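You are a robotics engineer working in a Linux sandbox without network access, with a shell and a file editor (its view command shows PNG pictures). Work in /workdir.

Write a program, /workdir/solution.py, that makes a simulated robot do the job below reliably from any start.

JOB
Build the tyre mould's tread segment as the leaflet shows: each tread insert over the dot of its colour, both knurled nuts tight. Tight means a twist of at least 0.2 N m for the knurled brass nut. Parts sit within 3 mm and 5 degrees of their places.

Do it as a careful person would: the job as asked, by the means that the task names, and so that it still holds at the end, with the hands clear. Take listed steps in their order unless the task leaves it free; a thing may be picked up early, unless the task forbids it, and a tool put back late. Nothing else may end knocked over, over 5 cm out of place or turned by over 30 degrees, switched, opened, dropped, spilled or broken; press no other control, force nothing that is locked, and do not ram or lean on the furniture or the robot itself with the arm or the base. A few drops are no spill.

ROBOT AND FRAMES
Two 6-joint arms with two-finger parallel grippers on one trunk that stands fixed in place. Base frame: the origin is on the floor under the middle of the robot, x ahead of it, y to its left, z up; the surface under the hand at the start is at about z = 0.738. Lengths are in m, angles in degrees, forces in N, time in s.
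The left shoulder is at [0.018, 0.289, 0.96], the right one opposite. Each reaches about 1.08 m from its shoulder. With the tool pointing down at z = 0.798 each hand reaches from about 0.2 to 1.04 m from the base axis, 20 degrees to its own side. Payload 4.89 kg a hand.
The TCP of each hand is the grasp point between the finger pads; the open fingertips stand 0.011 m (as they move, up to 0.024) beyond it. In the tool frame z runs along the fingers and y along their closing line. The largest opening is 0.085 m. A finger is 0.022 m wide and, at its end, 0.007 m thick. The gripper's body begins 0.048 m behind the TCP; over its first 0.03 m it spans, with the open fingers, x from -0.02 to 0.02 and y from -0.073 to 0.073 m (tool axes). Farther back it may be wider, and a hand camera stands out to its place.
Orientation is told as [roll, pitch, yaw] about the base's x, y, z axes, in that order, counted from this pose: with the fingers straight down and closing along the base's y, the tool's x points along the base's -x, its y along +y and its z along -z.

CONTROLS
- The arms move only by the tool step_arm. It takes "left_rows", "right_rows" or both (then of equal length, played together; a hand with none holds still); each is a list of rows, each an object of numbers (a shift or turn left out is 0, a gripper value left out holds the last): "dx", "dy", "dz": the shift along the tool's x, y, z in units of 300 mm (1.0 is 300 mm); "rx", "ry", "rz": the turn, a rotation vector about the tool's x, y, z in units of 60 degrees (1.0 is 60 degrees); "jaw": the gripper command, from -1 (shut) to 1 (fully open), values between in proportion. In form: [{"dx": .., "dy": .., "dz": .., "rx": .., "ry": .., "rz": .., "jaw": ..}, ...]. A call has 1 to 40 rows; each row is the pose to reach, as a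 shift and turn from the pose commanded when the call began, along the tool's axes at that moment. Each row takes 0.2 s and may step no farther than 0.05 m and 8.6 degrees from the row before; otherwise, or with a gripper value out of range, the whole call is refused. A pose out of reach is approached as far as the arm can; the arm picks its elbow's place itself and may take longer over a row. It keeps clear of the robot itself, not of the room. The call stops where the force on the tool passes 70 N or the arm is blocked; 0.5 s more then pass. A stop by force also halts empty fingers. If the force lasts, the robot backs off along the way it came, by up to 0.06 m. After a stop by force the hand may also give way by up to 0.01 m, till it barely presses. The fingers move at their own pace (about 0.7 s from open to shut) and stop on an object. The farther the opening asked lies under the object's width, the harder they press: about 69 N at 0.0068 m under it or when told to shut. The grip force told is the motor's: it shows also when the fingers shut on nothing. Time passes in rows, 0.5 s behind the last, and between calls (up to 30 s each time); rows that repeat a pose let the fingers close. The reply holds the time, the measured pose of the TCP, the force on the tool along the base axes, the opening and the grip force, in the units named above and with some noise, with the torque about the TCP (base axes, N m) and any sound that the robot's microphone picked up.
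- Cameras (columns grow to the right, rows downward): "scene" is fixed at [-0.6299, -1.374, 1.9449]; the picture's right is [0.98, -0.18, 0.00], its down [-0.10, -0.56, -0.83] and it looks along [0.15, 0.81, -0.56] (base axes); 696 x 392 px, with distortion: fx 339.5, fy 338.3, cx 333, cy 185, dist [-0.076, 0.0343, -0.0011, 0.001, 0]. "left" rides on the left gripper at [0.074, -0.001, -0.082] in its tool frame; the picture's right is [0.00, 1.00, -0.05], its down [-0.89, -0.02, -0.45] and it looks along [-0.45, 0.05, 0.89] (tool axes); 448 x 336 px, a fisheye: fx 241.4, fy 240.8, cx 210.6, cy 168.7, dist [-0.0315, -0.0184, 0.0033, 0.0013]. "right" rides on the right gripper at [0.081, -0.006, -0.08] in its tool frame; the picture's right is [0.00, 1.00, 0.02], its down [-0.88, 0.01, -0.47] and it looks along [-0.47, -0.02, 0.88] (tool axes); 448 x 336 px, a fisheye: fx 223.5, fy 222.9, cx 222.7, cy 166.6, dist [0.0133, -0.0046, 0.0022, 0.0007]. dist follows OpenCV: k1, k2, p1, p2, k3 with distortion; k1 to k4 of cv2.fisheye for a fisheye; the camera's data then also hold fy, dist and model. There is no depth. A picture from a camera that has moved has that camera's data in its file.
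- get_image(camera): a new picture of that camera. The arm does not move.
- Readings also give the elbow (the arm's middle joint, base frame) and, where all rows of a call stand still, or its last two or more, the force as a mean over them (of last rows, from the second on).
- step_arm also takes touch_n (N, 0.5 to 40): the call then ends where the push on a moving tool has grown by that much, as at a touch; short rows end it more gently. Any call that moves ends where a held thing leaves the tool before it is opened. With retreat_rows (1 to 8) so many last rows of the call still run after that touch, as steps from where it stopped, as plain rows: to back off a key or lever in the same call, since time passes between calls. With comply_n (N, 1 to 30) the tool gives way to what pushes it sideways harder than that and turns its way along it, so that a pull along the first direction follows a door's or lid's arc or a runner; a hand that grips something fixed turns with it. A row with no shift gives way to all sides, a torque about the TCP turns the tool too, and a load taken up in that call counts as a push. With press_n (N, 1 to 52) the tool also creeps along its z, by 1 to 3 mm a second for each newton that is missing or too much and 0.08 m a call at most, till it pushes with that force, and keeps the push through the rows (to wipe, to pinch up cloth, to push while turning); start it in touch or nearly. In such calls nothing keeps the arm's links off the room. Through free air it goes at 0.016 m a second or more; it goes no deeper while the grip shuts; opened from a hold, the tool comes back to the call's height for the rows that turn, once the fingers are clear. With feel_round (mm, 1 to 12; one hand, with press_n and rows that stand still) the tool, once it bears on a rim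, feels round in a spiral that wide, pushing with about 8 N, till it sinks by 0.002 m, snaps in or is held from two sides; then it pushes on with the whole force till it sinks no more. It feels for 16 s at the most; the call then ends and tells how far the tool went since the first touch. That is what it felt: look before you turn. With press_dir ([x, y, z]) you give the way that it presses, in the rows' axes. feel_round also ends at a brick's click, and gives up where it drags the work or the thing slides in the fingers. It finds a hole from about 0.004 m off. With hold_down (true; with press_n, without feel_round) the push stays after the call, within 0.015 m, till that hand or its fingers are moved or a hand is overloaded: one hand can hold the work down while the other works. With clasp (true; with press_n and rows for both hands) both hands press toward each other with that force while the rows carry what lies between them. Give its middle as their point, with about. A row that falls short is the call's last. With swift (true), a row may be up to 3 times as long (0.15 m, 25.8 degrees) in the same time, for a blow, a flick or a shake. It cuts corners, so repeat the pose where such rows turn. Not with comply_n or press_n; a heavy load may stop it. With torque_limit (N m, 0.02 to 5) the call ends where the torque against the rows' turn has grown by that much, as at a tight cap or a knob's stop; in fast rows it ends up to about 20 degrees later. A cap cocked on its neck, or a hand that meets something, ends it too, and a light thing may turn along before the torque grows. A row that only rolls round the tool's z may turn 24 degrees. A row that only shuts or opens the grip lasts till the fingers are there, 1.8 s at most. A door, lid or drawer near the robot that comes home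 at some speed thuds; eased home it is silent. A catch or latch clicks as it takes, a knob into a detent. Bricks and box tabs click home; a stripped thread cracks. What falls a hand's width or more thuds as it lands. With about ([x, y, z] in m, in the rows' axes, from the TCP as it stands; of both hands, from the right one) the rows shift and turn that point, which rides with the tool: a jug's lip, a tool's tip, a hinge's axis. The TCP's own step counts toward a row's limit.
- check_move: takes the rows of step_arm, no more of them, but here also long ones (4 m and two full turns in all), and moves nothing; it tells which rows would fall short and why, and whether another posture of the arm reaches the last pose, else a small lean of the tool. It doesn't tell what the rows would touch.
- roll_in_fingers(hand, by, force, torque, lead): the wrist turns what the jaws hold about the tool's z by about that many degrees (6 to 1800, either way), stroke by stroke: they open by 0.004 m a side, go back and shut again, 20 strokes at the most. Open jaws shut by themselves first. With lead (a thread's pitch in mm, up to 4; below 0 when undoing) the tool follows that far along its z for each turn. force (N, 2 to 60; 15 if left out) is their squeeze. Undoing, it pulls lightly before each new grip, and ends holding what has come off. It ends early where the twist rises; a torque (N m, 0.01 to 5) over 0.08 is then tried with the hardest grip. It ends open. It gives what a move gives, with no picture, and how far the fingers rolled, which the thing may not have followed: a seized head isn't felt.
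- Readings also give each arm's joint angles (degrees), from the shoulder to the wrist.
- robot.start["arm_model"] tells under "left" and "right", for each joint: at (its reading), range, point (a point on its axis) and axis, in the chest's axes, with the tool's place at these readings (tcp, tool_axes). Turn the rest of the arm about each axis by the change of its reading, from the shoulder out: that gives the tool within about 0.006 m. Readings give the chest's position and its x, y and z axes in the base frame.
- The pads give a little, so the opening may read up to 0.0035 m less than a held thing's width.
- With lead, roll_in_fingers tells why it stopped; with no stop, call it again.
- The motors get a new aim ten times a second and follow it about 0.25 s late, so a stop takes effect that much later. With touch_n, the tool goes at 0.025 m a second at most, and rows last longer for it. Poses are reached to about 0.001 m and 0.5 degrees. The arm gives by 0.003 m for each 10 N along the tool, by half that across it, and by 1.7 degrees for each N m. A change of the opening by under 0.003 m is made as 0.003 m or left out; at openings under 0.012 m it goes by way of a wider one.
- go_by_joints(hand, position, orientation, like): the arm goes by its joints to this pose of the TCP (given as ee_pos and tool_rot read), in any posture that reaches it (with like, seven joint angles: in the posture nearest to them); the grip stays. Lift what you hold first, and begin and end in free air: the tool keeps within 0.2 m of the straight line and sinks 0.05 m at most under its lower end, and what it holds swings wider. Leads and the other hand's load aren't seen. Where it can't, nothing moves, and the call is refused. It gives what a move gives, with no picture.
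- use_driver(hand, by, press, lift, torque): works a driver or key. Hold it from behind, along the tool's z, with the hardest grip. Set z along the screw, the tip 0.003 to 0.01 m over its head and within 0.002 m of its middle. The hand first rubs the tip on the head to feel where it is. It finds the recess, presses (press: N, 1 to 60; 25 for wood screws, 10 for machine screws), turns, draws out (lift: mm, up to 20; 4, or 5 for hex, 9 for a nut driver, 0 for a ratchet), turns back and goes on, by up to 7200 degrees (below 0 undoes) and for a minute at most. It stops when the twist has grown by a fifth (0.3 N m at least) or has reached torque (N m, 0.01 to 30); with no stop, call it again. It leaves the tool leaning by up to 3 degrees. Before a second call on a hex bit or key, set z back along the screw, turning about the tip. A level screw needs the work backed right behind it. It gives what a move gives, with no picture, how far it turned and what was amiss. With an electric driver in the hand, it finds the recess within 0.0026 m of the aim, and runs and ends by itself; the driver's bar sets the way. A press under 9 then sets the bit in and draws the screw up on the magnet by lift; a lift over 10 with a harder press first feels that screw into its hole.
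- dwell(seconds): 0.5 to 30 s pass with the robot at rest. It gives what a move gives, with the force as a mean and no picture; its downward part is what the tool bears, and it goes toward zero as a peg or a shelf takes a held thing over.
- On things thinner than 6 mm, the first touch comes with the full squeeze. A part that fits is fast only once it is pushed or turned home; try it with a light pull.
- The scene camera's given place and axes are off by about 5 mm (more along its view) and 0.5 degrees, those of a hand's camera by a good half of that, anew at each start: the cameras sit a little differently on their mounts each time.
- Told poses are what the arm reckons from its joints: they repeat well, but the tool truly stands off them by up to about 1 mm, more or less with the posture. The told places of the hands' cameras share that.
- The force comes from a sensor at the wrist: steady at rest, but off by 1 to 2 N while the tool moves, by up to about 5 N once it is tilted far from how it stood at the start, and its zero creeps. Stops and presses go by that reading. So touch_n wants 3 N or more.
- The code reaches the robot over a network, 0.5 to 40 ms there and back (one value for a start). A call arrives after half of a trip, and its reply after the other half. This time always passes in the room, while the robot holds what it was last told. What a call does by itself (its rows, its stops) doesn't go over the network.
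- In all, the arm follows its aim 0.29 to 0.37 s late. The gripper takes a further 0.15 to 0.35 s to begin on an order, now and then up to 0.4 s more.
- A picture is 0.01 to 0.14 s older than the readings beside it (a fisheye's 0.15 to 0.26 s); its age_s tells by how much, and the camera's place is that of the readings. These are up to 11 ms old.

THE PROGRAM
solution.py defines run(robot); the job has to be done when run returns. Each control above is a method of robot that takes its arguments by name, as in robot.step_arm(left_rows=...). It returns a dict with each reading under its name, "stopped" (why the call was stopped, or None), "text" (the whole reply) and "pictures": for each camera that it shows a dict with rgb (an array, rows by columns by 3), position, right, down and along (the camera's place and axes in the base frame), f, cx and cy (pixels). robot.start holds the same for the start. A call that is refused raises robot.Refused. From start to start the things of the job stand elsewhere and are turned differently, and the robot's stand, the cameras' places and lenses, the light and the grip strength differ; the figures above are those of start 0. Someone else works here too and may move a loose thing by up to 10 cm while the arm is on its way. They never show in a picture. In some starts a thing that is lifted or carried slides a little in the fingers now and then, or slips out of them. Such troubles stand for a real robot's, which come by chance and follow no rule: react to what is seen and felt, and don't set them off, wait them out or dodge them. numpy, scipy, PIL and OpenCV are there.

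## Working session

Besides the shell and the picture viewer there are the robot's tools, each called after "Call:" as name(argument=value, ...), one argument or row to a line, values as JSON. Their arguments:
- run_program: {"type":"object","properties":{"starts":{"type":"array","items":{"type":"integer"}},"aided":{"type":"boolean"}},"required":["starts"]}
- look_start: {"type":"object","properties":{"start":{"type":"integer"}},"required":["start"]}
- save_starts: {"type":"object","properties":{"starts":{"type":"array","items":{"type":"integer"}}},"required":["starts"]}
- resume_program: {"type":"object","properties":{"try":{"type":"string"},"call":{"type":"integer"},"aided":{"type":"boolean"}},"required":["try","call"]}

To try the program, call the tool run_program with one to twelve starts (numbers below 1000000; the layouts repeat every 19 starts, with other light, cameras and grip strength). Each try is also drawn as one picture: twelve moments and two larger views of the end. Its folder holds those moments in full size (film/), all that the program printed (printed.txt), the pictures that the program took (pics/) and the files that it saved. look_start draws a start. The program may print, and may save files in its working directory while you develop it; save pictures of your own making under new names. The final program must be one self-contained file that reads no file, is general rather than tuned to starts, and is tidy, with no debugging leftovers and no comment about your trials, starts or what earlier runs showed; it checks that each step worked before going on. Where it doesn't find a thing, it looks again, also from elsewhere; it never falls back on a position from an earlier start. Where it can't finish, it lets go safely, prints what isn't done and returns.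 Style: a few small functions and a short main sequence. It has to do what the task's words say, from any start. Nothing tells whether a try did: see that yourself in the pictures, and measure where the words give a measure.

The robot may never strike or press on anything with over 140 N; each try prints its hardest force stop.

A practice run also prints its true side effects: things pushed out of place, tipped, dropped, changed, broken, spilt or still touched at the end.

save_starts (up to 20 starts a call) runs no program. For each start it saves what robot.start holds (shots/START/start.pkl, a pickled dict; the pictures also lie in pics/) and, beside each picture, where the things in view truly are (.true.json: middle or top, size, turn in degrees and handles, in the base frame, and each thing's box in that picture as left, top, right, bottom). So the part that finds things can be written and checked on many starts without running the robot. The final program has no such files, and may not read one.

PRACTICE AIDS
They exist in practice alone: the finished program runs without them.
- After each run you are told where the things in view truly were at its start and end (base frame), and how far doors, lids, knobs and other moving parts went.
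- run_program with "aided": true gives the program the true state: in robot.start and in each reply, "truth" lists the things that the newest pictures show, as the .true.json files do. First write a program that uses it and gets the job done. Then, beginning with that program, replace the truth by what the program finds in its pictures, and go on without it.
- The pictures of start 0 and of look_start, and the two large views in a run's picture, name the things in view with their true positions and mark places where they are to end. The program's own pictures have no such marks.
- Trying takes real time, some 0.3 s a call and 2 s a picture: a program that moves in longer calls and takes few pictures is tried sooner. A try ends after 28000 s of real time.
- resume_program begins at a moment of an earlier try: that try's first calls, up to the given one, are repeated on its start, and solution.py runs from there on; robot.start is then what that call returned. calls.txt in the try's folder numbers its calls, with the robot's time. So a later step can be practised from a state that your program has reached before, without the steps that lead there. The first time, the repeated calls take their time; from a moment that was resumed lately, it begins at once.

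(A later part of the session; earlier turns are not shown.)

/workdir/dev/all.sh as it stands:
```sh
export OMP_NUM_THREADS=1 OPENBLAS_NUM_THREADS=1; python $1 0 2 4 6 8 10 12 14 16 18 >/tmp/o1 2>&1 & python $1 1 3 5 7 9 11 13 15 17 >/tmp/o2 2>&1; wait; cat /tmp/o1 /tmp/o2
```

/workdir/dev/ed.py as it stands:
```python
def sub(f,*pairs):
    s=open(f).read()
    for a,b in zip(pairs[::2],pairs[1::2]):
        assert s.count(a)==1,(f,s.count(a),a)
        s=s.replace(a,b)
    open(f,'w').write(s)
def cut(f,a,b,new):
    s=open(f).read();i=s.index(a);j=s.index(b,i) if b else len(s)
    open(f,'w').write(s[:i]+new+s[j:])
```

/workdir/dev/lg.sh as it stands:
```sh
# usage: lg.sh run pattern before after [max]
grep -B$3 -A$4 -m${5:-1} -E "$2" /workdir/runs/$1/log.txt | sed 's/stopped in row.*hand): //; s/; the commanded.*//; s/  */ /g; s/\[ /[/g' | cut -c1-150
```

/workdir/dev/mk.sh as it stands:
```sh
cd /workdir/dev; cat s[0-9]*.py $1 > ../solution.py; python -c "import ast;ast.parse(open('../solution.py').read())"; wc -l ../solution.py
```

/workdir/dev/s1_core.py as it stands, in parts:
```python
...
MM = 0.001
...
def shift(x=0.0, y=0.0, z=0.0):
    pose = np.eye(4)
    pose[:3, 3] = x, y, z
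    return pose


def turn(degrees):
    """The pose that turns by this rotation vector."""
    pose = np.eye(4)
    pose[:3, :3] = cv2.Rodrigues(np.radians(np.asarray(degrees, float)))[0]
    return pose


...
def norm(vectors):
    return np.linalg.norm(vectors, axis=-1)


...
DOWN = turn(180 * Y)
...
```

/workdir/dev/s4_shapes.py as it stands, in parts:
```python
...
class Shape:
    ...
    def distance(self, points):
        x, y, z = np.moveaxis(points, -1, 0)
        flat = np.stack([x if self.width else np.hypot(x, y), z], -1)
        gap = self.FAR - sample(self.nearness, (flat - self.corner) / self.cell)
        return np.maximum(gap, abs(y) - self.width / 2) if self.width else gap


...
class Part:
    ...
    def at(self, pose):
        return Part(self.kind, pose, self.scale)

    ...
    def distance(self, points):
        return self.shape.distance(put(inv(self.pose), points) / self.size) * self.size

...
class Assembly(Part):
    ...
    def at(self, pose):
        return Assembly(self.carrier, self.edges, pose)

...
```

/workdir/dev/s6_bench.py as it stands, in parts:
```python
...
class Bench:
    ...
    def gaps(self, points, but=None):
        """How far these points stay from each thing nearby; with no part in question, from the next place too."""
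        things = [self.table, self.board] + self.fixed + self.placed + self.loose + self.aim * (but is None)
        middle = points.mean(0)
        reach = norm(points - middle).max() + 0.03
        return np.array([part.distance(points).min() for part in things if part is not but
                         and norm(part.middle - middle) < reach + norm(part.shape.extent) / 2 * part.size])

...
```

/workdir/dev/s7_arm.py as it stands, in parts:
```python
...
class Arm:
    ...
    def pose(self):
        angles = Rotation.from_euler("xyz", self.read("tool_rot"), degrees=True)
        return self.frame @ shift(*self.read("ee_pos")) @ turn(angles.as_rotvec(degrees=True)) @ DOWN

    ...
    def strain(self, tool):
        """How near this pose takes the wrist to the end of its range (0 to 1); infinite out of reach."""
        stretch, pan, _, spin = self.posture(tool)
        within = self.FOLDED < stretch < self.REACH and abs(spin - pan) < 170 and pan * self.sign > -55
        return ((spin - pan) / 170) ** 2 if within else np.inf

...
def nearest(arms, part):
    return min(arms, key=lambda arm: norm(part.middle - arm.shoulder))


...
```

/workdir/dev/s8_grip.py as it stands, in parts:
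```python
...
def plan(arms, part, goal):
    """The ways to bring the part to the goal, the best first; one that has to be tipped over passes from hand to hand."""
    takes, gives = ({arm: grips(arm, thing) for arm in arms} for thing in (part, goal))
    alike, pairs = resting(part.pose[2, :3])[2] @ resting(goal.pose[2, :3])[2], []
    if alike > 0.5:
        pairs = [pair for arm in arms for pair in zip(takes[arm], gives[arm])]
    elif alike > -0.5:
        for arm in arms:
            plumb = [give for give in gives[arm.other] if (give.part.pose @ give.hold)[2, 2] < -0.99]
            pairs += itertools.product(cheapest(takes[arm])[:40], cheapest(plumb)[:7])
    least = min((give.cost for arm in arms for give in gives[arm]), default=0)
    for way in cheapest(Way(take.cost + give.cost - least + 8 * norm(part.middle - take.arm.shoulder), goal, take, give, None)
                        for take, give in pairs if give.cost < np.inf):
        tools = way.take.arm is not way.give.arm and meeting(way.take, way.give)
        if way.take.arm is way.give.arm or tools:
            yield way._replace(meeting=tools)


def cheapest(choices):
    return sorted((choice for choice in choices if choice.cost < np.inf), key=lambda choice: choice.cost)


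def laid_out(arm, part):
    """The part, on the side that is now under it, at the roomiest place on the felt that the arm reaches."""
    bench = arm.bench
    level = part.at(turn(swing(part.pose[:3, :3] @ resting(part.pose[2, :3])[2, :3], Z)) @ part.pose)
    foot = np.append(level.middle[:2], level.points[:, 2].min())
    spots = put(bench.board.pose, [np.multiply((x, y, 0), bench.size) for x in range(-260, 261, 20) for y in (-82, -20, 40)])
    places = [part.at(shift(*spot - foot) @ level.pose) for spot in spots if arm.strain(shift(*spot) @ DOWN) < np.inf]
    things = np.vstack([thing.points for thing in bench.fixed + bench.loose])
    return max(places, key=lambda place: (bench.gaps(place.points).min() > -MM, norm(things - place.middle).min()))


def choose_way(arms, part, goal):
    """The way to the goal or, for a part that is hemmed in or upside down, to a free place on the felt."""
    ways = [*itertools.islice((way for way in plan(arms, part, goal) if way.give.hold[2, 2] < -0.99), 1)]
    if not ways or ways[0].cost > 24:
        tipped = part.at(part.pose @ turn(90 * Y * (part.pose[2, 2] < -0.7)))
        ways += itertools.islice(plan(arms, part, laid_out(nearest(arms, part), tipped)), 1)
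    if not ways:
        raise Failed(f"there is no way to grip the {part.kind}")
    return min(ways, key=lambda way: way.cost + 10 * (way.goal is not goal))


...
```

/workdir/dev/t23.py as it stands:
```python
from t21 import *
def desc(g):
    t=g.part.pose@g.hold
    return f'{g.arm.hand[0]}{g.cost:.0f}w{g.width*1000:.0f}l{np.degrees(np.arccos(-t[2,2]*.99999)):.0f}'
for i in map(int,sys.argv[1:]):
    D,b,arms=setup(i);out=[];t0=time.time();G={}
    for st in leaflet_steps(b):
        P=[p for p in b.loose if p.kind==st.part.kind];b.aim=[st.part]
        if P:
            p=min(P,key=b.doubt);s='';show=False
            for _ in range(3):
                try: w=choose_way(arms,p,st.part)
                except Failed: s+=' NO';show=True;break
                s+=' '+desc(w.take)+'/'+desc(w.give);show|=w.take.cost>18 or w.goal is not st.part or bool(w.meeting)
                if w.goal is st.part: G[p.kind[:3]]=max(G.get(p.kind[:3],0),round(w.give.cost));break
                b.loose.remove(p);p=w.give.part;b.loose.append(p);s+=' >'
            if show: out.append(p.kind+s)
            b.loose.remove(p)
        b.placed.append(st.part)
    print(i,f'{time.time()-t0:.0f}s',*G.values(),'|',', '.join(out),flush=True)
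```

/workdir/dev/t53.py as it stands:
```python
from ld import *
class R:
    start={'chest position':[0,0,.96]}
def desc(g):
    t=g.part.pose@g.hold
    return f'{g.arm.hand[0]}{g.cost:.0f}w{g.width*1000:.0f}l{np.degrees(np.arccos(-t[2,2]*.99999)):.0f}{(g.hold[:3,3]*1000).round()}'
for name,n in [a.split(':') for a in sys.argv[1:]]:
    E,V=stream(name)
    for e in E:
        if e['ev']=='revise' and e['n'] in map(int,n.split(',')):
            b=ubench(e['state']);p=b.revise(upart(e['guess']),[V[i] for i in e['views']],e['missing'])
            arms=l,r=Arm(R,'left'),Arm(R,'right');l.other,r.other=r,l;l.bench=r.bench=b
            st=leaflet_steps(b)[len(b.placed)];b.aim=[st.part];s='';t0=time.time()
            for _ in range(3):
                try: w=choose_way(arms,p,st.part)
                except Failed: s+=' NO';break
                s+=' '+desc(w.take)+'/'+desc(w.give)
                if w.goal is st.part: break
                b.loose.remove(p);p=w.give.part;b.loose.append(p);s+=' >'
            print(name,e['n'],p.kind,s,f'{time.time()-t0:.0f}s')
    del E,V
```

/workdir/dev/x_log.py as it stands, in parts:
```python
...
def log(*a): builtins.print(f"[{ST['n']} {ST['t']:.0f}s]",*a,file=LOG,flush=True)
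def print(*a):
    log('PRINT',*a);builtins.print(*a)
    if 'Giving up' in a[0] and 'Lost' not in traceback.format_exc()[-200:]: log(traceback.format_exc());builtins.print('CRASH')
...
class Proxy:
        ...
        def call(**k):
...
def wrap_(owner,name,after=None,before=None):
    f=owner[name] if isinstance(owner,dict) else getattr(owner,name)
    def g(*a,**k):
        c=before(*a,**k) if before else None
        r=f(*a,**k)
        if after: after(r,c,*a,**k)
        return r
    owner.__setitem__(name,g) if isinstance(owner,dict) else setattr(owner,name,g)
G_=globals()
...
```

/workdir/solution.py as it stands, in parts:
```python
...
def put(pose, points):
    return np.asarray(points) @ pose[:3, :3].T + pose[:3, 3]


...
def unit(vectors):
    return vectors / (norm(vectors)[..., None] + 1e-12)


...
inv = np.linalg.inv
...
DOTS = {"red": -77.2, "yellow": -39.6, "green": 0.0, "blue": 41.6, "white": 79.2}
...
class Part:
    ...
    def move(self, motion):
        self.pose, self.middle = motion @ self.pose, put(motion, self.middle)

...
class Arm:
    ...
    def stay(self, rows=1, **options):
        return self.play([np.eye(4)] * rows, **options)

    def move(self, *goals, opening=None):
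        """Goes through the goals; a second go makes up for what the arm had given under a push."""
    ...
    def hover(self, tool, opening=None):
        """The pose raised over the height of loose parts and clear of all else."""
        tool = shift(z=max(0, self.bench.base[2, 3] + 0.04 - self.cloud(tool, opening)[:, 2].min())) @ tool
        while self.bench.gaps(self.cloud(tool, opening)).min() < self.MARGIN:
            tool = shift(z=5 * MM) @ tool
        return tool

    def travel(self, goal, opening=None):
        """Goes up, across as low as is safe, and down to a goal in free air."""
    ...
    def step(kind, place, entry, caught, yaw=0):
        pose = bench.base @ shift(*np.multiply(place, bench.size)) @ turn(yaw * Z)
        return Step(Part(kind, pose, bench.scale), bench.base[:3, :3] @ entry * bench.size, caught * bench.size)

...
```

```bash
cd /workdir/dev; python - <<'E'
from ed import *
sub('s8_grip.py','cheapest(plumb)[:7]','cheapest(plumb)[:14]',
'''    things = np.vstack([thing.points for thing in bench.fixed + bench.loose])
    return max(places, key=lambda place: (bench.gaps(place.points).min() > -MM, norm(things - place.middle).min()))
''','''    things = bench.fixed + bench.loose
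    return max(places, key=lambda place: (min(0.028, *(thing.distance(place.points).min() for thing in things)),
                                          arm.other.strain(shift(*place.middle) @ DOWN) < np.inf,
                                          min(norm(thing.points - place.middle).min() for thing in things)))
''',
'''for a part that is hemmed in or upside down, to a free place on the felt."""''','''for a part that is hemmed in or has to be righted first, to a free place on the felt."""''',
'''        tipped = part.at(part.pose @ turn(90 * Y * (part.pose[2, 2] < -0.7)))
        ways += itertools.islice(plan(arms, part, laid_out(nearest(arms, part), tipped)), 1)
''','''        righted = part.at(part.pose @ turn(90 * X)) if part.pose[2, 2] < -0.7 else goal if part.kind == "plate" else part
        places = (laid_out(nearest(arms, part), thing) for thing in (righted, part))
        ways += itertools.islice((way for place in places for way in plan(arms, part, place)), 1)
''')
E
python t53.py 016_start100:589,657,718,789 015_start12:792 015_start1:1387 015_start11:869; bash all.sh t23.py | cut -c1-200 | grep -E "NO|>$|> *,|Error|^1[78] |^1 "
```

```text
016_start100 589 plate  l9w33l2[22. 21. 16.]/r5w17l0[22.  0. 46.] > l0w17l0[-0. -0. 46.]/l10w17l0[-0. -0. 46.] 5s
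016_start100 657 plate  l9w33l1[22. 21. 16.]/r5w17l0[22.  0. 46.] > r0w17l0[-0. -0. 46.]/r10w17l0[-0. -0. 46.] 4s
016_start100 718 plate  r9w33l2[-22.  21.  16.]/l5w17l0[-22.   0.  46.] > l0w17l0[-0. -0. 46.]/l10w17l0[-0. -0. 46.] 4s
016_start100 789 plate  l9w33l1[-22. -21.  16.]/r5w17l0[-22.   0.  46.] > l0w17l0[-0. -0. 46.]/l10w17l0[-0. -0. 46.] 4s
015_start12 792 clamp  l0w50l0[-4.  0. -1.]/r4w39l0[ -1. -27.  21.] > l4w39l0[ -1. -27.  21.]/r0w50l0[-0. -0. 42.] 3s
015_start1 1387 clamp  l4w39l0[-0.  0. -2.]/r1w44l0[ -4. -28.  22.] > l4w41l0[ -1. -28.  22.]/r0w52l0[-0. -0. 42.] 3s
015_start11 869 clamp  l4w40l1[-1. 28. 22.]/r0w51l0[-0.  0. 42.] 1s
18 31s 3 2 0 0 0 6 25 10 0 3 | red l5w40l0/l4w40l0 > l9w51l0/l3w51l0, yellow l17w51l14/l12w51l14 > l0w51l0/l2w51l0
1 42s 0 1 0 1 0 5 19 10 1 3 | yellow l4w32l0/l4w32l0 > l4w32l0/l4w32l0 > l0w54l0/l1w54l0, dowel r15w10l0/l19w10l0, nut r2w29l0/l2w29l0
17 30s 2 2 0 0 0 6 26 11 1 3 | pin r14w11l0/r14w11l0 > l15w9l0/r2w11l0, pin l20w11l15/l20w11l15 > l15w9l0/r4w11l0, dowel r28w9l15/r19w9l15 > l15w9l0/r26w9l0, clamp r5w49l15/r5w49l14 > l0w49l0/l0w49l0
```

```bash
cd /workdir/dev; cat > x_drop.py <<'E'

def pre_seat(arm,place,step):
    if 'drops' not in ST:
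        R=ST['rng']=np.random.default_rng(int(sum(arm.robot.start['left_ee_pos'])*1e4))
        ST['drops']=[R.choice(list(DOTS)) if k=='insert' else k for k in ['plate',*R.choice(['insert','clamp','nut'],2,replace=False)]]
    R=ST['rng']
    if place.kind in ST['drops'] and (place.kind in DOTS or R.random()<.7):
        ST['drops'].remove(place.kind)
        end=shift(*step.entry)@place.pose@inv(arm.held.pose);back=(arm.pose-end)[:3,3]*[1,1,0]
        if place.kind!='plate' and R.random()<.45: arm.travel(arm.hover(shift(*unit(back)*R.uniform(0,.05))@end))
        else:
            spot=laid_out(arm,arm.held.at(DOWN@arm.held.pose)).middle
            tools=[shift(*spot)@turn(s*60*X)@turn(a*Z)@DOWN for s in(-arm.sign,) for a in(0,180)]
            arm.travel(arm.hover(min(tools,key=arm.strain)))
        log('DROP',place.kind,put(inv(arm.bench.base),put(arm.pose,arm.held.middle))*1000)
        held=arm.held;arm.stay(opening=.085);arm.held=None;arm.move(shift(z=.05)@arm.pose);arm.held=held
        arm.call(lambda:dict(arm.reply,stopped='left the tool'))
wrap_(G_,'seat',None,pre_seat)
E
cat x_log.py x_drop.py > x_both.py; bash mk.sh x_both.py; python -m pyflakes ../solution.py 2>&1 | head -5
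```

```text
1403 ../solution.py
python3.13: No module named pyflakes
```

Call:
run_program(
  starts=[114,115,116,117,118,130,131,132],
  aided=true,
)

```text
start 114: the program ran to its end; ended at 1999 s after 926 calls; force stops 0; side effects: none; picture: runs/017_start114/film.png
truly, at the start (base frame, m): red-dot tread insert middle [0.671, 0.266, 0.761], turned 156.0 degrees; brass stud pin middle [0.682, -0.242, 0.744], turned -111.0 degrees; yellow-dot tread insert middle [0.546, 0.23, 0.764], turned 171.0 degrees; brass stud pin middle [0.351, -0.342, 0.751], turned 167.0 degrees; green-dot tread insert middle [0.698, 0.067, 0.762], turned 85.0 degrees; blue-dot tread insert middle [0.604, 0.114, 0.764], turned 58.0 degrees; brass stud pin middle [0.346, -0.26, 0.751], turned -104.0 degrees; white-dot tread insert middle [0.624, 0.213, 0.768], turned 111.0 degrees; brass stud pin middle [0.349, -0.218, 0.751], turned 91.0 degrees; steel dowel middle [0.686, -0.177, 0.752], turned 43.0 degrees; steel dowel middle [0.561, -0.409, 0.763], turned -8.0 degrees; steel dowel middle [0.646, -0.202, 0.763], turned -145.0 degrees; steel dowel middle [0.578, -0.264, 0.763], turned 138.0 degrees; blue shoulder plate middle [0.464, 0.126, 0.771], turned 28.0 degrees; black end clamp middle [0.667, -0.44, 0.759], turned -101.0 degrees; blue shoulder plate middle [0.416, -0.083, 0.771], turned -68.0 degrees
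truly, at the end (base frame, m): red-dot tread insert middle [0.604, -0.026, 0.788], turned -105.0 degrees; brass stud pin middle [0.568, -0.171, 0.802], turned 178.0 degrees; yellow-dot tread insert middle [0.595, -0.061, 0.785], turned -104.0 degrees; brass stud pin middle [0.604, -0.026, 0.801], turned -102.0 degrees; green-dot tread insert middle [0.586, -0.097, 0.783], turned -104.0 degrees; blue-dot tread insert middle [0.577, -0.136, 0.785], turned -104.0 degrees; brass stud pin middle [0.577, -0.136, 0.795], turned -29.0 degrees; white-dot tread insert middle [0.568, -0.171, 0.788], turned -104.0 degrees; brass stud pin middle [0.595, -0.061, 0.794], turned 153.0 degrees; blue shoulder plate middle [0.552, -0.09, 0.794], turned 76.0 degrees; black end clamp middle [0.56, -0.205, 0.792], turned -104.0 degrees; blue shoulder plate middle [0.62, -0.106, 0.794], turned -104.0 degrees; black end clamp middle [0.613, 0.009, 0.792], turned 76.0 degrees; knurled brass nut middle [0.614, 0.014, 0.82], turned 19.0 degrees; knurled brass nut middle [0.559, -0.21, 0.82], turned 87.0 degrees
Trying again: the fingers did not find the green.
Trying again: the plate slipped out of the fingers.
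Trying again: the clamp slipped out of the fingers.
Trying again: the nut slipped out of the fingers.
The tread segment is built and both nuts are tight.

start 115: the program ran to its end; ended at 2022 s after 907 calls; force stops 0; side effects: none; picture: runs/017_start115/film.png
truly, at the start (base frame, m): red-dot tread insert middle [0.596, -0.33, 0.765], turned 87.0 degrees; brass stud pin middle [0.372, -0.145, 0.748], turned 161.0 degrees; yellow-dot tread insert middle [0.677, 0.217, 0.761], turned -163.0 degrees; brass stud pin middle [0.48, -0.252, 0.76], turned 148.0 degrees; green-dot tread insert middle [0.785, 0.247, 0.759], turned -95.0 degrees; blue-dot tread insert middle [0.654, 0.284, 0.762], turned -154.0 degrees; brass stud pin middle [0.668, -0.19, 0.76], turned -82.0 degrees; white-dot tread insert middle [0.596, 0.238, 0.765], turned -14.0 degrees; brass stud pin middle [0.345, -0.253, 0.748], turned -98.0 degrees; steel dowel middle [0.53, -0.02, 0.76], turned 98.0 degrees; steel dowel middle [0.713, -0.085, 0.749], turned -7.0 degrees; steel dowel middle [0.675, -0.25, 0.749], turned -85.0 degrees; steel dowel middle [0.686, -0.353, 0.749], turned -110.0 degrees; blue shoulder plate middle [0.513, 0.154, 0.771], turned 77.0 degrees; black end clamp middle [0.42, -0.043, 0.765], turned 159.0 degrees; blue shoulder plate middle [0.462, -0.119, 0.771], turned 68.0 degrees
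truly, at the end (base frame, m): red-dot tread insert middle [0.628, 0.064, 0.787], turned -104.0 degrees; brass stud pin middle [0.591, -0.087, 0.801], turned -92.0 degrees; yellow-dot tread insert middle [0.62, 0.028, 0.783], turned -104.0 degrees; brass stud pin middle [0.62, 0.027, 0.793], turned -122.0 degrees; green-dot tread insert middle [0.611, -0.01, 0.781], turned -104.0 degrees; blue-dot tread insert middle [0.6, -0.051, 0.784], turned -104.0 degrees; brass stud pin middle [0.629, 0.064, 0.801], turned -22.0 degrees; white-dot tread insert middle [0.591, -0.087, 0.787], turned -104.0 degrees; brass stud pin middle [0.6, -0.051, 0.794], turned -21.0 degrees; blue shoulder plate middle [0.647, -0.019, 0.793], turned 76.0 degrees; black end clamp middle [0.638, 0.102, 0.791], turned 77.0 degrees; blue shoulder plate middle [0.575, -0.001, 0.793], turned -104.0 degrees; black end clamp middle [0.583, -0.122, 0.791], turned -104.0 degrees; knurled brass nut middle [0.639, 0.107, 0.82], turned -58.0 degrees; knurled brass nut middle [0.581, -0.127, 0.82], turned -84.0 degrees
Trying again: the green slipped out of the fingers.
Trying again: the plate slipped out of the fingers.
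The tread segment is built and both nuts are tight.

start 116: the program ran to its end; ended at 1932 s after 838 calls; force stops 0; side effects: none; picture: runs/017_start116/film.png
truly, at the start (base frame, m): red-dot tread insert middle [0.626, 0.16, 0.763], turned 35.0 degrees; brass stud pin middle [0.43, -0.202, 0.758], turned -138.0 degrees; yellow-dot tread insert middle [0.409, 0.168, 0.759], turned 69.0 degrees; brass stud pin middle [0.67, -0.107, 0.758], turned -174.0 degrees; green-dot tread insert middle [0.458, 0.318, 0.752], turned -174.0 degrees; blue-dot tread insert middle [0.5, 0.239, 0.76], turned 41.0 degrees; brass stud pin middle [0.403, -0.37, 0.746], turned 166.0 degrees; white-dot tread insert middle [0.546, 0.159, 0.763], turned 126.0 degrees; brass stud pin middle [0.401, -0.16, 0.746], turned 173.0 degrees; steel dowel middle [0.41, -0.302, 0.747], turned 82.0 degrees; steel dowel middle [0.495, -0.249, 0.758], turned 57.0 degrees; steel dowel middle [0.434, -0.23, 0.758], turned 82.0 degrees; steel dowel middle [0.683, -0.069, 0.747], turned -134.0 degrees; blue shoulder plate middle [0.477, 0.041, 0.769], turned 94.0 degrees; black end clamp middle [0.475, -0.352, 0.766], turned 145.0 degrees; blue shoulder plate middle [0.464, -0.182, 0.769], turned 91.0 degrees
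truly, at the end (base frame, m): red-dot tread insert middle [0.564, 0.034, 0.784], turned -86.0 degrees; brass stud pin middle [0.574, -0.115, 0.797], turned 171.0 degrees; yellow-dot tread insert middle [0.566, -0.002, 0.78], turned -86.0 degrees; brass stud pin middle [0.566, -0.002, 0.79], turned -94.0 degrees; green-dot tread insert middle [0.569, -0.04, 0.778], turned -87.0 degrees; blue-dot tread insert middle [0.572, -0.08, 0.781], turned -87.0 degrees; brass stud pin middle [0.572, -0.08, 0.79], turned -85.0 degrees; white-dot tread insert middle [0.574, -0.115, 0.784], turned -87.0 degrees; brass stud pin middle [0.564, 0.034, 0.797], turned -109.0 degrees; blue shoulder plate middle [0.534, -0.042, 0.79], turned 94.0 degrees; black end clamp middle [0.562, 0.082, 0.787], turned -86.0 degrees; blue shoulder plate middle [0.605, -0.037, 0.79], turned 94.0 degrees; black end clamp middle [0.577, -0.149, 0.787], turned -88.0 degrees; knurled brass nut middle [0.577, -0.155, 0.816], turned 134.0 degrees; knurled brass nut middle [0.561, 0.076, 0.816], turned -24.0 degrees; teal work t-shirt middle [0.682, 0.677, 0.748], its own corners (two of the hem, then the upper outer ends) [[0.627, 0.831, 0.746], [0.718, 0.838, 0.747], [0.778, 0.739, 0.747], [0.578, 0.726, 0.747]], the middle of its top edge [0.67, 0.86, 0.739], 29% lying open
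Trying again: the plate slipped out of the fingers.
Trying again: the clamp slipped out of the fingers.
Trying again: the nut slipped out of the fingers.
The tread segment is built and both nuts are tight.

start 117: the program ran to its end; ended at 2200 s after 971 calls; force stops 0; side effects: none; picture: runs/017_start117/film.png
truly, at the start (base frame, m): red-dot tread insert middle [0.528, 0.383, 0.769], turned -170.0 degrees; brass stud pin middle [0.455, 0.019, 0.769], turned 38.0 degrees; yellow-dot tread insert middle [0.488, 0.301, 0.77], turned -128.0 degrees; brass stud pin middle [0.62, -0.304, 0.769], turned -104.0 degrees; green-dot tread insert middle [0.72, 0.314, 0.768], turned 147.0 degrees; blue-dot tread insert middle [0.657, 0.248, 0.771], turned 47.0 degrees; brass stud pin middle [0.43, -0.206, 0.769], turned 135.0 degrees; white-dot tread insert middle [0.629, 0.315, 0.774], turned -30.0 degrees; brass stud pin middle [0.375, -0.243, 0.758], turned 141.0 degrees; steel dowel middle [0.694, -0.072, 0.769], turned -49.0 degrees; steel dowel middle [0.392, -0.009, 0.758], turned 50.0 degrees; steel dowel middle [0.359, -0.289, 0.758], turned -47.0 degrees; steel dowel middle [0.498, -0.248, 0.769], turned -137.0 degrees; blue shoulder plate middle [0.503, 0.117, 0.78], turned -98.0 degrees; black end clamp middle [0.647, -0.214, 0.777], turned 94.0 degrees; blue shoulder plate middle [0.462, -0.09, 0.78], turned 82.0 degrees
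truly, at the end (base frame, m): red-dot tread insert middle [0.611, 0.084, 0.794], turned -97.0 degrees; brass stud pin middle [0.607, 0.048, 0.8], turned -29.0 degrees; yellow-dot tread insert middle [0.607, 0.048, 0.791], turned -97.0 degrees; brass stud pin middle [0.611, 0.084, 0.807], turned -19.0 degrees; green-dot tread insert middle [0.603, 0.011, 0.789], turned -97.0 degrees; blue-dot tread insert middle [0.598, -0.027, 0.791], turned -98.0 degrees; brass stud pin middle [0.593, -0.062, 0.808], turned -174.0 degrees; white-dot tread insert middle [0.593, -0.062, 0.794], turned -96.0 degrees; brass stud pin middle [0.598, -0.027, 0.8], turned -153.0 degrees; blue shoulder plate middle [0.568, 0.015, 0.8], turned -97.0 degrees; black end clamp middle [0.59, -0.096, 0.798], turned -97.0 degrees; blue shoulder plate middle [0.638, 0.008, 0.8], turned 83.0 degrees; black end clamp middle [0.616, 0.119, 0.798], turned 83.0 degrees; knurled brass nut middle [0.617, 0.124, 0.825], turned 38.0 degrees; knurled brass nut middle [0.589, -0.101, 0.825], turned 121.0 degrees
Trying again: the green slipped out of the fingers.
Trying again: the white slipped out of the fingers.
Trying again: the plate slipped out of the fingers.
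Trying again: the plate slipped out of the fingers.
Trying again: the clamp slipped out of the fingers.
The tread segment is built and both nuts are tight.

start 118: the program ran to its end; ended at 1899 s after 894 calls; force stops 0; side effects: none; picture: runs/017_start118/film.png
truly, at the start (base frame, m): red-dot tread insert middle [0.649, -0.245, 0.77], turned 163.0 degrees; brass stud pin middle [0.604, -0.266, 0.765], turned 20.0 degrees; yellow-dot tread insert middle [0.468, 0.232, 0.766], turned 137.0 degrees; brass stud pin middle [0.406, -0.279, 0.765], turned -175.0 degrees; green-dot tread insert middle [0.486, 0.301, 0.76], turned -41.0 degrees; blue-dot tread insert middle [0.498, 0.129, 0.766], turned 93.0 degrees; brass stud pin middle [0.377, -0.333, 0.753], turned -159.0 degrees; white-dot tread insert middle [0.666, 0.144, 0.77], turned -90.0 degrees; brass stud pin middle [0.356, -0.359, 0.753], turned 141.0 degrees; steel dowel middle [0.485, -0.268, 0.765], turned 17.0 degrees; steel dowel middle [0.629, -0.132, 0.765], turned -5.0 degrees; steel dowel middle [0.653, -0.377, 0.765], turned 35.0 degrees; steel dowel middle [0.669, -0.206, 0.753], turned -45.0 degrees; blue shoulder plate middle [0.431, 0.054, 0.776], turned 83.0 degrees; black end clamp middle [0.53, 0.195, 0.773], turned -59.0 degrees; blue shoulder plate middle [0.428, -0.16, 0.776], turned 77.0 degrees
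truly, at the end (base frame, m): red-dot tread insert middle [0.559, 0.008, 0.791], turned -90.0 degrees; brass stud pin middle [0.559, 0.008, 0.804], turned 111.0 degrees; yellow-dot tread insert middle [0.559, -0.029, 0.787], turned -90.0 degrees; brass stud pin middle [0.559, -0.029, 0.797], turned -146.0 degrees; green-dot tread insert middle [0.559, -0.067, 0.785], turned -90.0 degrees; blue-dot tread insert middle [0.558, -0.107, 0.788], turned -90.0 degrees; brass stud pin middle [0.558, -0.107, 0.797], turned -82.0 degrees; white-dot tread insert middle [0.558, -0.144, 0.791], turned -90.0 degrees; brass stud pin middle [0.558, -0.144, 0.805], turned -112.0 degrees; blue shoulder plate middle [0.524, -0.067, 0.797], turned -90.0 degrees; black end clamp middle [0.559, 0.044, 0.794], turned 89.0 degrees; blue shoulder plate middle [0.594, -0.067, 0.797], turned 90.0 degrees; black end clamp middle [0.559, -0.178, 0.794], turned -90.0 degrees; knurled brass nut middle [0.559, 0.05, 0.823], turned -111.0 degrees; knurled brass nut middle [0.558, -0.184, 0.823], turned 100.0 degrees
Trying again: the fingers met something on their way to the yellow.
Trying again: the white slipped out of the fingers.
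Trying again: the plate slipped out of the fingers.
Trying again: the nut slipped out of the fingers.
The tread segment is built and both nuts are tight.

start 130: the program ran to its end; ended at 1981 s after 873 calls; force stops 1, the hardest at 70 N; side effects: none; picture: runs/017_start130/film.png
truly, at the start (base frame, m): red-dot tread insert middle [0.383, 0.297, 0.763], turned 139.0 degrees; brass stud pin middle [0.402, -0.172, 0.747], turned 67.0 degrees; yellow-dot tread insert middle [0.408, 0.425, 0.76], turned 106.0 degrees; brass stud pin middle [0.391, 0.082, 0.747], turned -4.0 degrees; green-dot tread insert middle [0.564, 0.329, 0.758], turned 150.0 degrees; blue-dot tread insert middle [0.468, 0.328, 0.76], turned 132.0 degrees; brass stud pin middle [0.377, -0.128, 0.747], turned 153.0 degrees; white-dot tread insert middle [0.57, 0.42, 0.763], turned -75.0 degrees; brass stud pin middle [0.615, -0.056, 0.758], turned -8.0 degrees; steel dowel middle [0.643, 0.053, 0.759], turned 118.0 degrees; steel dowel middle [0.672, -0.156, 0.759], turned 174.0 degrees; steel dowel middle [0.634, 0.118, 0.759], turned 71.0 degrees; blue shoulder plate middle [0.384, 0.235, 0.769], turned -159.0 degrees; black end clamp middle [0.668, -0.047, 0.767], turned -18.0 degrees; blue shoulder plate middle [0.399, -0.036, 0.758], turned 101.0 degrees; black end clamp middle [0.745, -0.169, 0.755], turned 16.0 degrees
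truly, at the end (base frame, m): red-dot tread insert middle [0.539, 0.206, 0.785], turned -83.0 degrees; brass stud pin middle [0.554, 0.093, 0.791], turned 149.0 degrees; yellow-dot tread insert middle [0.545, 0.17, 0.781], turned -83.0 degrees; brass stud pin middle [0.545, 0.17, 0.791], turned -11.0 degrees; green-dot tread insert middle [0.55, 0.132, 0.779], turned -83.0 degrees; blue-dot tread insert middle [0.554, 0.093, 0.781], turned -83.0 degrees; brass stud pin middle [0.559, 0.057, 0.798], turned -138.0 degrees; white-dot tread insert middle [0.559, 0.057, 0.785], turned -82.0 degrees; brass stud pin middle [0.539, 0.206, 0.798], turned 75.0 degrees; blue shoulder plate middle [0.514, 0.127, 0.791], turned 97.0 degrees; black end clamp middle [0.564, 0.022, 0.788], turned -83.0 degrees; blue shoulder plate middle [0.584, 0.137, 0.791], turned 97.0 degrees; black end clamp middle [0.535, 0.243, 0.788], turned 98.0 degrees; knurled brass nut middle [0.565, 0.017, 0.817], turned -77.0 degrees; knurled brass nut middle [0.534, 0.248, 0.817], turned -169.0 degrees
Trying again: the red slipped out of the fingers.
Trying again: the plate slipped out of the fingers.
Trying again: the nut slipped out of the fingers.
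The tread segment is built and both nuts are tight.

start 131: the program ran to its end; ended at 2324 s after 1066 calls; force stops 0; side effects: none; picture: runs/017_start131/film.png
truly, at the start (base frame, m): red-dot tread insert middle [0.855, 0.173, 0.766], turned 11.0 degrees; yellow-dot tread insert middle [0.647, 0.231, 0.768], turned 116.0 degrees; brass stud pin middle [0.745, -0.243, 0.766], turned -136.0 degrees; green-dot tread insert middle [0.78, 0.247, 0.766], turned 41.0 degrees; blue-dot tread insert middle [0.583, 0.278, 0.768], turned -91.0 degrees; brass stud pin middle [0.708, -0.264, 0.766], turned 99.0 degrees; white-dot tread insert middle [0.676, 0.296, 0.771], turned -116.0 degrees; brass stud pin middle [0.645, -0.221, 0.748], turned 102.0 degrees; steel dowel middle [0.62, -0.228, 0.756], turned 27.0 degrees; steel dowel middle [0.684, -0.188, 0.767], turned -178.0 degrees; blue shoulder plate middle [0.608, 0.059, 0.777], turned -84.0 degrees; black end clamp middle [0.997, -0.219, 0.763], turned 179.0 degrees; blue shoulder plate middle [0.652, -0.108, 0.777], turned -15.0 degrees; black end clamp middle [0.888, -0.19, 0.775], turned -93.0 degrees; knurled brass nut middle [0.651, -0.29, 0.75], turned -158.0 degrees; knurled brass nut middle [0.692, -0.318, 0.761], turned -153.0 degrees
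truly, at the end (base frame, m): red-dot tread insert middle [0.753, 0.077, 0.792], turned -77.0 degrees; brass stud pin middle [0.778, -0.03, 0.798], turned 70.0 degrees; yellow-dot tread insert middle [0.76, 0.043, 0.788], turned -77.0 degrees; brass stud pin middle [0.753, 0.077, 0.805], turned -65.0 degrees; green-dot tread insert middle [0.769, 0.007, 0.786], turned -78.0 degrees; blue-dot tread insert middle [0.778, -0.031, 0.789], turned -77.0 degrees; brass stud pin middle [0.76, 0.043, 0.798], turned -157.0 degrees; white-dot tread insert middle [0.786, -0.064, 0.792], turned -77.0 degrees; brass stud pin middle [0.786, -0.064, 0.805], turned -20.0 degrees; blue shoulder plate middle [0.735, 0.0, 0.798], turned 104.0 degrees; black end clamp middle [0.745, 0.112, 0.795], turned 103.0 degrees; blue shoulder plate middle [0.802, 0.015, 0.798], turned 103.0 degrees; black end clamp middle [0.794, -0.097, 0.795], turned -77.0 degrees; knurled brass nut middle [0.743, 0.118, 0.823], turned -126.0 degrees; knurled brass nut middle [0.795, -0.103, 0.823], turned -168.0 degrees
Trying again: the green slipped out of the fingers.
Trying again: the fingers did not find the pin.
Trying again: the plate slipped out of the fingers.
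Trying again: the clamp slipped out of the fingers.
The tread segment is built and both nuts are tight.

start 132: the program ran to its end; ended at 2138 s after 933 calls; force stops 0; side effects: none; picture: runs/017_start132/film.png
truly, at the start (base frame, m): red-dot tread insert middle [0.362, 0.427, 0.761], turned -4.0 degrees; brass stud pin middle [0.373, -0.28, 0.767], turned -173.0 degrees; yellow-dot tread insert middle [0.457, 0.227, 0.769], turned -1.0 degrees; brass stud pin middle [0.639, 0.01, 0.756], turned -5.0 degrees; green-dot tread insert middle [0.58, 0.291, 0.767], turned 3.0 degrees; blue-dot tread insert middle [0.381, 0.313, 0.769], turned 93.0 degrees; brass stud pin middle [0.417, -0.248, 0.767], turned -24.0 degrees; white-dot tread insert middle [0.476, 0.319, 0.772], turned 121.0 degrees; brass stud pin middle [0.629, -0.06, 0.756], turned -47.0 degrees; steel dowel middle [0.596, -0.269, 0.768], turned -38.0 degrees; steel dowel middle [0.425, -0.179, 0.768], turned -161.0 degrees; steel dowel middle [0.645, -0.133, 0.757], turned -84.0 degrees; steel dowel middle [0.609, -0.097, 0.768], turned -161.0 degrees; blue shoulder plate middle [0.407, 0.147, 0.778], turned 81.0 degrees; black end clamp middle [0.567, -0.173, 0.776], turned 96.0 degrees; blue shoulder plate middle [0.371, -0.045, 0.778], turned -31.0 degrees
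truly, at the end (base frame, m): red-dot tread insert middle [0.517, 0.121, 0.793], turned -90.0 degrees; brass stud pin middle [0.518, 0.085, 0.799], turned -82.0 degrees; yellow-dot tread insert middle [0.518, 0.085, 0.79], turned -90.0 degrees; brass stud pin middle [0.518, 0.008, 0.799], turned -94.0 degrees; green-dot tread insert middle [0.518, 0.047, 0.788], turned -90.0 degrees; blue-dot tread insert middle [0.518, 0.008, 0.79], turned -89.0 degrees; brass stud pin middle [0.518, 0.12, 0.806], turned 66.0 degrees; white-dot tread insert middle [0.518, -0.027, 0.793], turned -90.0 degrees; brass stud pin middle [0.517, -0.027, 0.807], turned 28.0 degrees; blue shoulder plate middle [0.552, 0.048, 0.799], turned 90.0 degrees; black end clamp middle [0.518, -0.061, 0.797], turned -90.0 degrees; blue shoulder plate middle [0.483, 0.047, 0.799], turned -90.0 degrees; black end clamp middle [0.517, 0.156, 0.797], turned 90.0 degrees; knurled brass nut middle [0.518, -0.067, 0.825], turned 70.0 degrees; knurled brass nut middle [0.517, 0.162, 0.825], turned -64.0 degrees; teal work t-shirt middle [0.657, 0.761, 0.758], its own corners (two of the hem, then the upper outer ends) [[0.608, 0.917, 0.756], [0.7, 0.92, 0.757], [0.756, 0.819, 0.757], [0.555, 0.814, 0.757]], the middle of its top edge [0.652, 0.944, 0.749], 29% lying open
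Trying again: the yellow slipped out of the fingers.
Trying again: the plate slipped out of the fingers.
Trying again: the clamp slipped out of the fingers.
Trying again: the nut slipped out of the fingers.
Trying again: the nut wandered off between the fingers.
The tread segment is built and both nuts are tight.
```

```bash
cd /workdir/dev; bash lg.sh 017_start116 "DROP clamp" 0 26 | grep -v FOLLOW; echo;  bash lg.sh 017_start130 "STOP.*(70|force)" 7 2; echo; grep -h -A12 "DROP plate" ../runs/017_*/log.txt | grep -E "revise|PRINT" | sed 's/  */ /g' | cut -d' ' -f3- | grep -v slipped | cut -c1-100 | head -12; grep -h "way plate.*RELOC" ../runs/017_*/log.txt | wc -l
```

```text
[582 1081s] DROP clamp [-94.2 -3.7 92.6]
[584 1084s] PRINT Trying again: the clamp slipped out of the fingers.
[591 1098s] inspect clamp ABSENT T:[-79.8 13.5 29. ] y158 t92/0
[632 1149s] survey 13s leaflet [17. 172. -32.5 0. 0. 92. ] clamp69 nut76 nut80
[632 1149s] fallen clamp 126s [(np.float64(0.51), array([-30.9, -13.1, 50.8]), 'T:[-0.4 -0.3 -0.5] y3 t92/92')]
[638 1187s] revise clamp 0.51 -> clamp 0.29 3 at [-30. -13.6 58.8] T:[0.1 0.8 -8.6] y-176 t92/91
[638 1187s] == way clamp l0w49.7l7 r3w49.7l0 direct
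[643 1207s] shut 41.7 -> 49.5 F72.8 [0.3 -0.2 0.5] [-0.1 -0.1 -0.1 0.1 -0.1 -0. ]
[649 1224s] shut 41.7 -> 49.5 F73.0 [1.4 0.8 -0.3] [-0. 0.2 -0.1 -0. -0. 0. ]
[656 1242s] hold ('SLID', array([-0.5, 0.1, 3.2]), array([0. , -0.4, 0. ])) w49.5 T:[-7.3 0.6 0.7] y-180 t1/0
[658 1245s] creep [0.6 -0.3 -47.9 -0. 0. -0. ] [1.3 -0.1 -2.7]
[659 1247s] press 12 [0.4 -0.3 -47.9 -0. 0.2 0. ] [-1.5 -2. 9.2] 
[660 1247s] hold w49.5 T:[-7. 1.1 -2.1] y-180 t1/0
[661 1254s] press 18 4 [-4.3 -0.8 3.5 0.2 -1.1 0.1] [0. -1.4 -1.8] it sank and bears again, or is held from two sides
[669 1265s] inspect clamp [2.9 -0.4 -0.5 -0.1 -0.1 -0.1] 0.26 T:[11.6 0.6 -1. ] y-180 t0/0
[675 1274s] revise clamp 0.69 -> clamp 0.75 3 at [284.1 45.5 0.4] T:[-0. 0.4 -1.1] y0 t0/0
[675 1274s] == way clamp r1w49.7l1 r0w49.7l0 direct
[678 1284s] shut 41.7 -> 49.5 F73.3 [-0.4 -0.5 0.2] [-0.1 0.1 -0.2 0. -0. 0. ]
[682 1292s] hold w49.5 T:[-0. 0.4 1.4] y-1 t1/0
[684 1296s] creep [0. -0.4 -33.3 0. 0. 0. ] [0.9 -0.4 -3.1]
[685 1298s] press 12 [-0.1 -0. -17. 0. 0. 0. ] [0.7 -0.4 -2.8] 
[686 1298s] hold w49.5 T:[0.1 0.6 1. ] y-1 t1/0
[687 1317s] press 18 4 [-1. -1.2 -0.2 -0.2 -0.4 1.3] [-5.2 -15. 7.5] 
[696 1329s] inspect clamp [-1.5 0.7 -0.6 0. 0.2 -1.2] 0.68 T:[-1. 0.6 -1. ] y-2 t0/0
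[702 1336s] revise nut 0.80 -> nut 0.76 3 at [62.1 -205.3 -25.5] T:[-0.5 -0.1 -0.2] y0 t0/0
[702 1336s] == way nut r3w27.7l0 r3w27.7l0 direct
[705 1350s] shut 19.7 -> 27.9 F73.7 [0.7 -0.4 -0.4] [0.1 0.1 -0.1 -0.1 0.1 0. ]

[398 767s] shut 0.0 -> 9.5 F35.6 [-0.9 0.4 -0.2] [0. 0. 0. -0. -0. -0.]
[401 771s] hold w9.5 T:[0.2 -0.7 0.6] y0 t1/0
[403 775s] creep [-0.3 -0.1 -9.3 -0. -0. -0. ] [-0.6 0. 0. ]
[404 777s] press 12 [-0.6 -0.3 -8.5 -0. 0.1 0. ] [-3.3 1.1 11.7] 
[409 786s] creep [-0.3 0.1 -12.2 0.2 0.1 0.1] [-0.5 -0.1 0.6]
[410 788s] press 20 [-1.1 0.1 -11.6 0.2 -0.2 0.1] [-1.5 1.2 19.6] 
[411 790s] press 52 [-1.2 -0.2 -5.1 -0.3 0.6 0.1] [-1.3 0.1 39.3] 
[412 791s] STOP step_arm the force on the tool passed its limit at 70 N (the readings are from after the stop)
[412 791s] press 52 [-0.8 -0. -3.8 -0.3 1.1 0.1] [-4.2 0. 4.1] the force on the tool passed its limit at 70 N (the readings are from after the stop)
[412 791s] pushed dowel -0.2

revise plate 0.81 -> plate 0.84 3 at [ 26.7 -169.3 0.4] T:[-0.1 0.5 0. ] y-180 t9/9
revise plate 0.86 -> plate 0.88 3 at [-202. -90.8 -11.8] T:[ 1.3 -0. -0.8] y-180 t90/89
revise plate 0.85 -> plate 0.86 3 at [-306.7 -0.1 -12.4] T:[-0.1 -0.5 -0.2] y180 t90/90
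revise plate 0.72 -> plate 0.82 3 at [-136. -133.3 2.8] T:[-0.7 0.1 0.5] y0 t0/0
revise plate 0.77 -> plate 0.84 3 at [ 135. -113.4 2.9] T:[-0.9 -0.2 -0.6] y-0 t0/1
revise plate 0.86 -> plate 0.87 3 at [-199.3 -106.5 -12. ] T:[-0.4 -0.3 -1.7] y180 t90/91
revise plate 0.87 -> plate 0.87 3 at [-197.9 -93.7 -11.8] T:[-0.1 0.7 -0.2] y0 t90/89
revise plate 0.76 -> plate 0.82 3 at [ 117.2 -126.5 2.8] T:[-0.2 0.3 0.3] y-180 t0/0
revise plate 0.75 -> plate 0.81 3 at [ 95.9 -126.6 3.1] T:[ 0.1 1.2 -0.6] y-0 t0/1
revise plate 0.84 -> plate 0.87 3 at [-148.7 -97.7 -12.4] T:[-0.4 0.3 -1.1] y0 t90/90
revise plate 0.87 -> plate 0.88 3 at [-208.3 -47.5 -12.2] T:[ 0.7 -0.4 -0.3] y-0 t90/90
revise plate 0.40 -> plate 0.87 3 at [ 135. -103. 2.7] T:[-0.7 0.2 -0.3] y180 t0/0
10
```

```bash
cd /workdir/dev; cat ../runs/01[3-7]_*/log.txt | python -c "
import sys,re,collections,numpy as np
S=collections.defaultdict(list);R=collections.defaultdict(list)
for l in sys.stdin:
    m=re.search(r'inspect (\w+) \[.*?\] (\S+) ',l)
    if m: S[m[1]].append(float(m[2]))
for k,v in S.items(): print(k,len(v),sorted(v)[:7],np.median(v))
"
```

```text
red 44 [0.56, 0.57, 0.58, 0.58, 0.58, 0.59, 0.59] 0.61
yellow 43 [0.5, 0.53, 0.54, 0.54, 0.54, 0.54, 0.54] 0.56
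green 43 [0.45, 0.46, 0.5, 0.5, 0.5, 0.51, 0.52] 0.55
blue 43 [0.44, 0.49, 0.51, 0.52, 0.52, 0.52, 0.53] 0.55
white 42 [0.44, 0.49, 0.5, 0.51, 0.53, 0.54, 0.54] 0.55
pin 163 [0.3, 0.53, 0.53, 0.54, 0.54, 0.54, 0.54] 0.6
plate 73 [0.69, 0.73, 0.73, 0.74, 0.74, 0.75, 0.75] 0.79
clamp 65 [0.26, 0.64, 0.65, 0.65, 0.65, 0.66, 0.66] 0.7
nut 114 [0.8, 0.81, 0.82, 0.82, 0.82, 0.83, 0.83] 0.85
dowel 72 [0.26, 0.26, 0.26, 0.26, 0.26, 0.26, 0.27] 0.335
```

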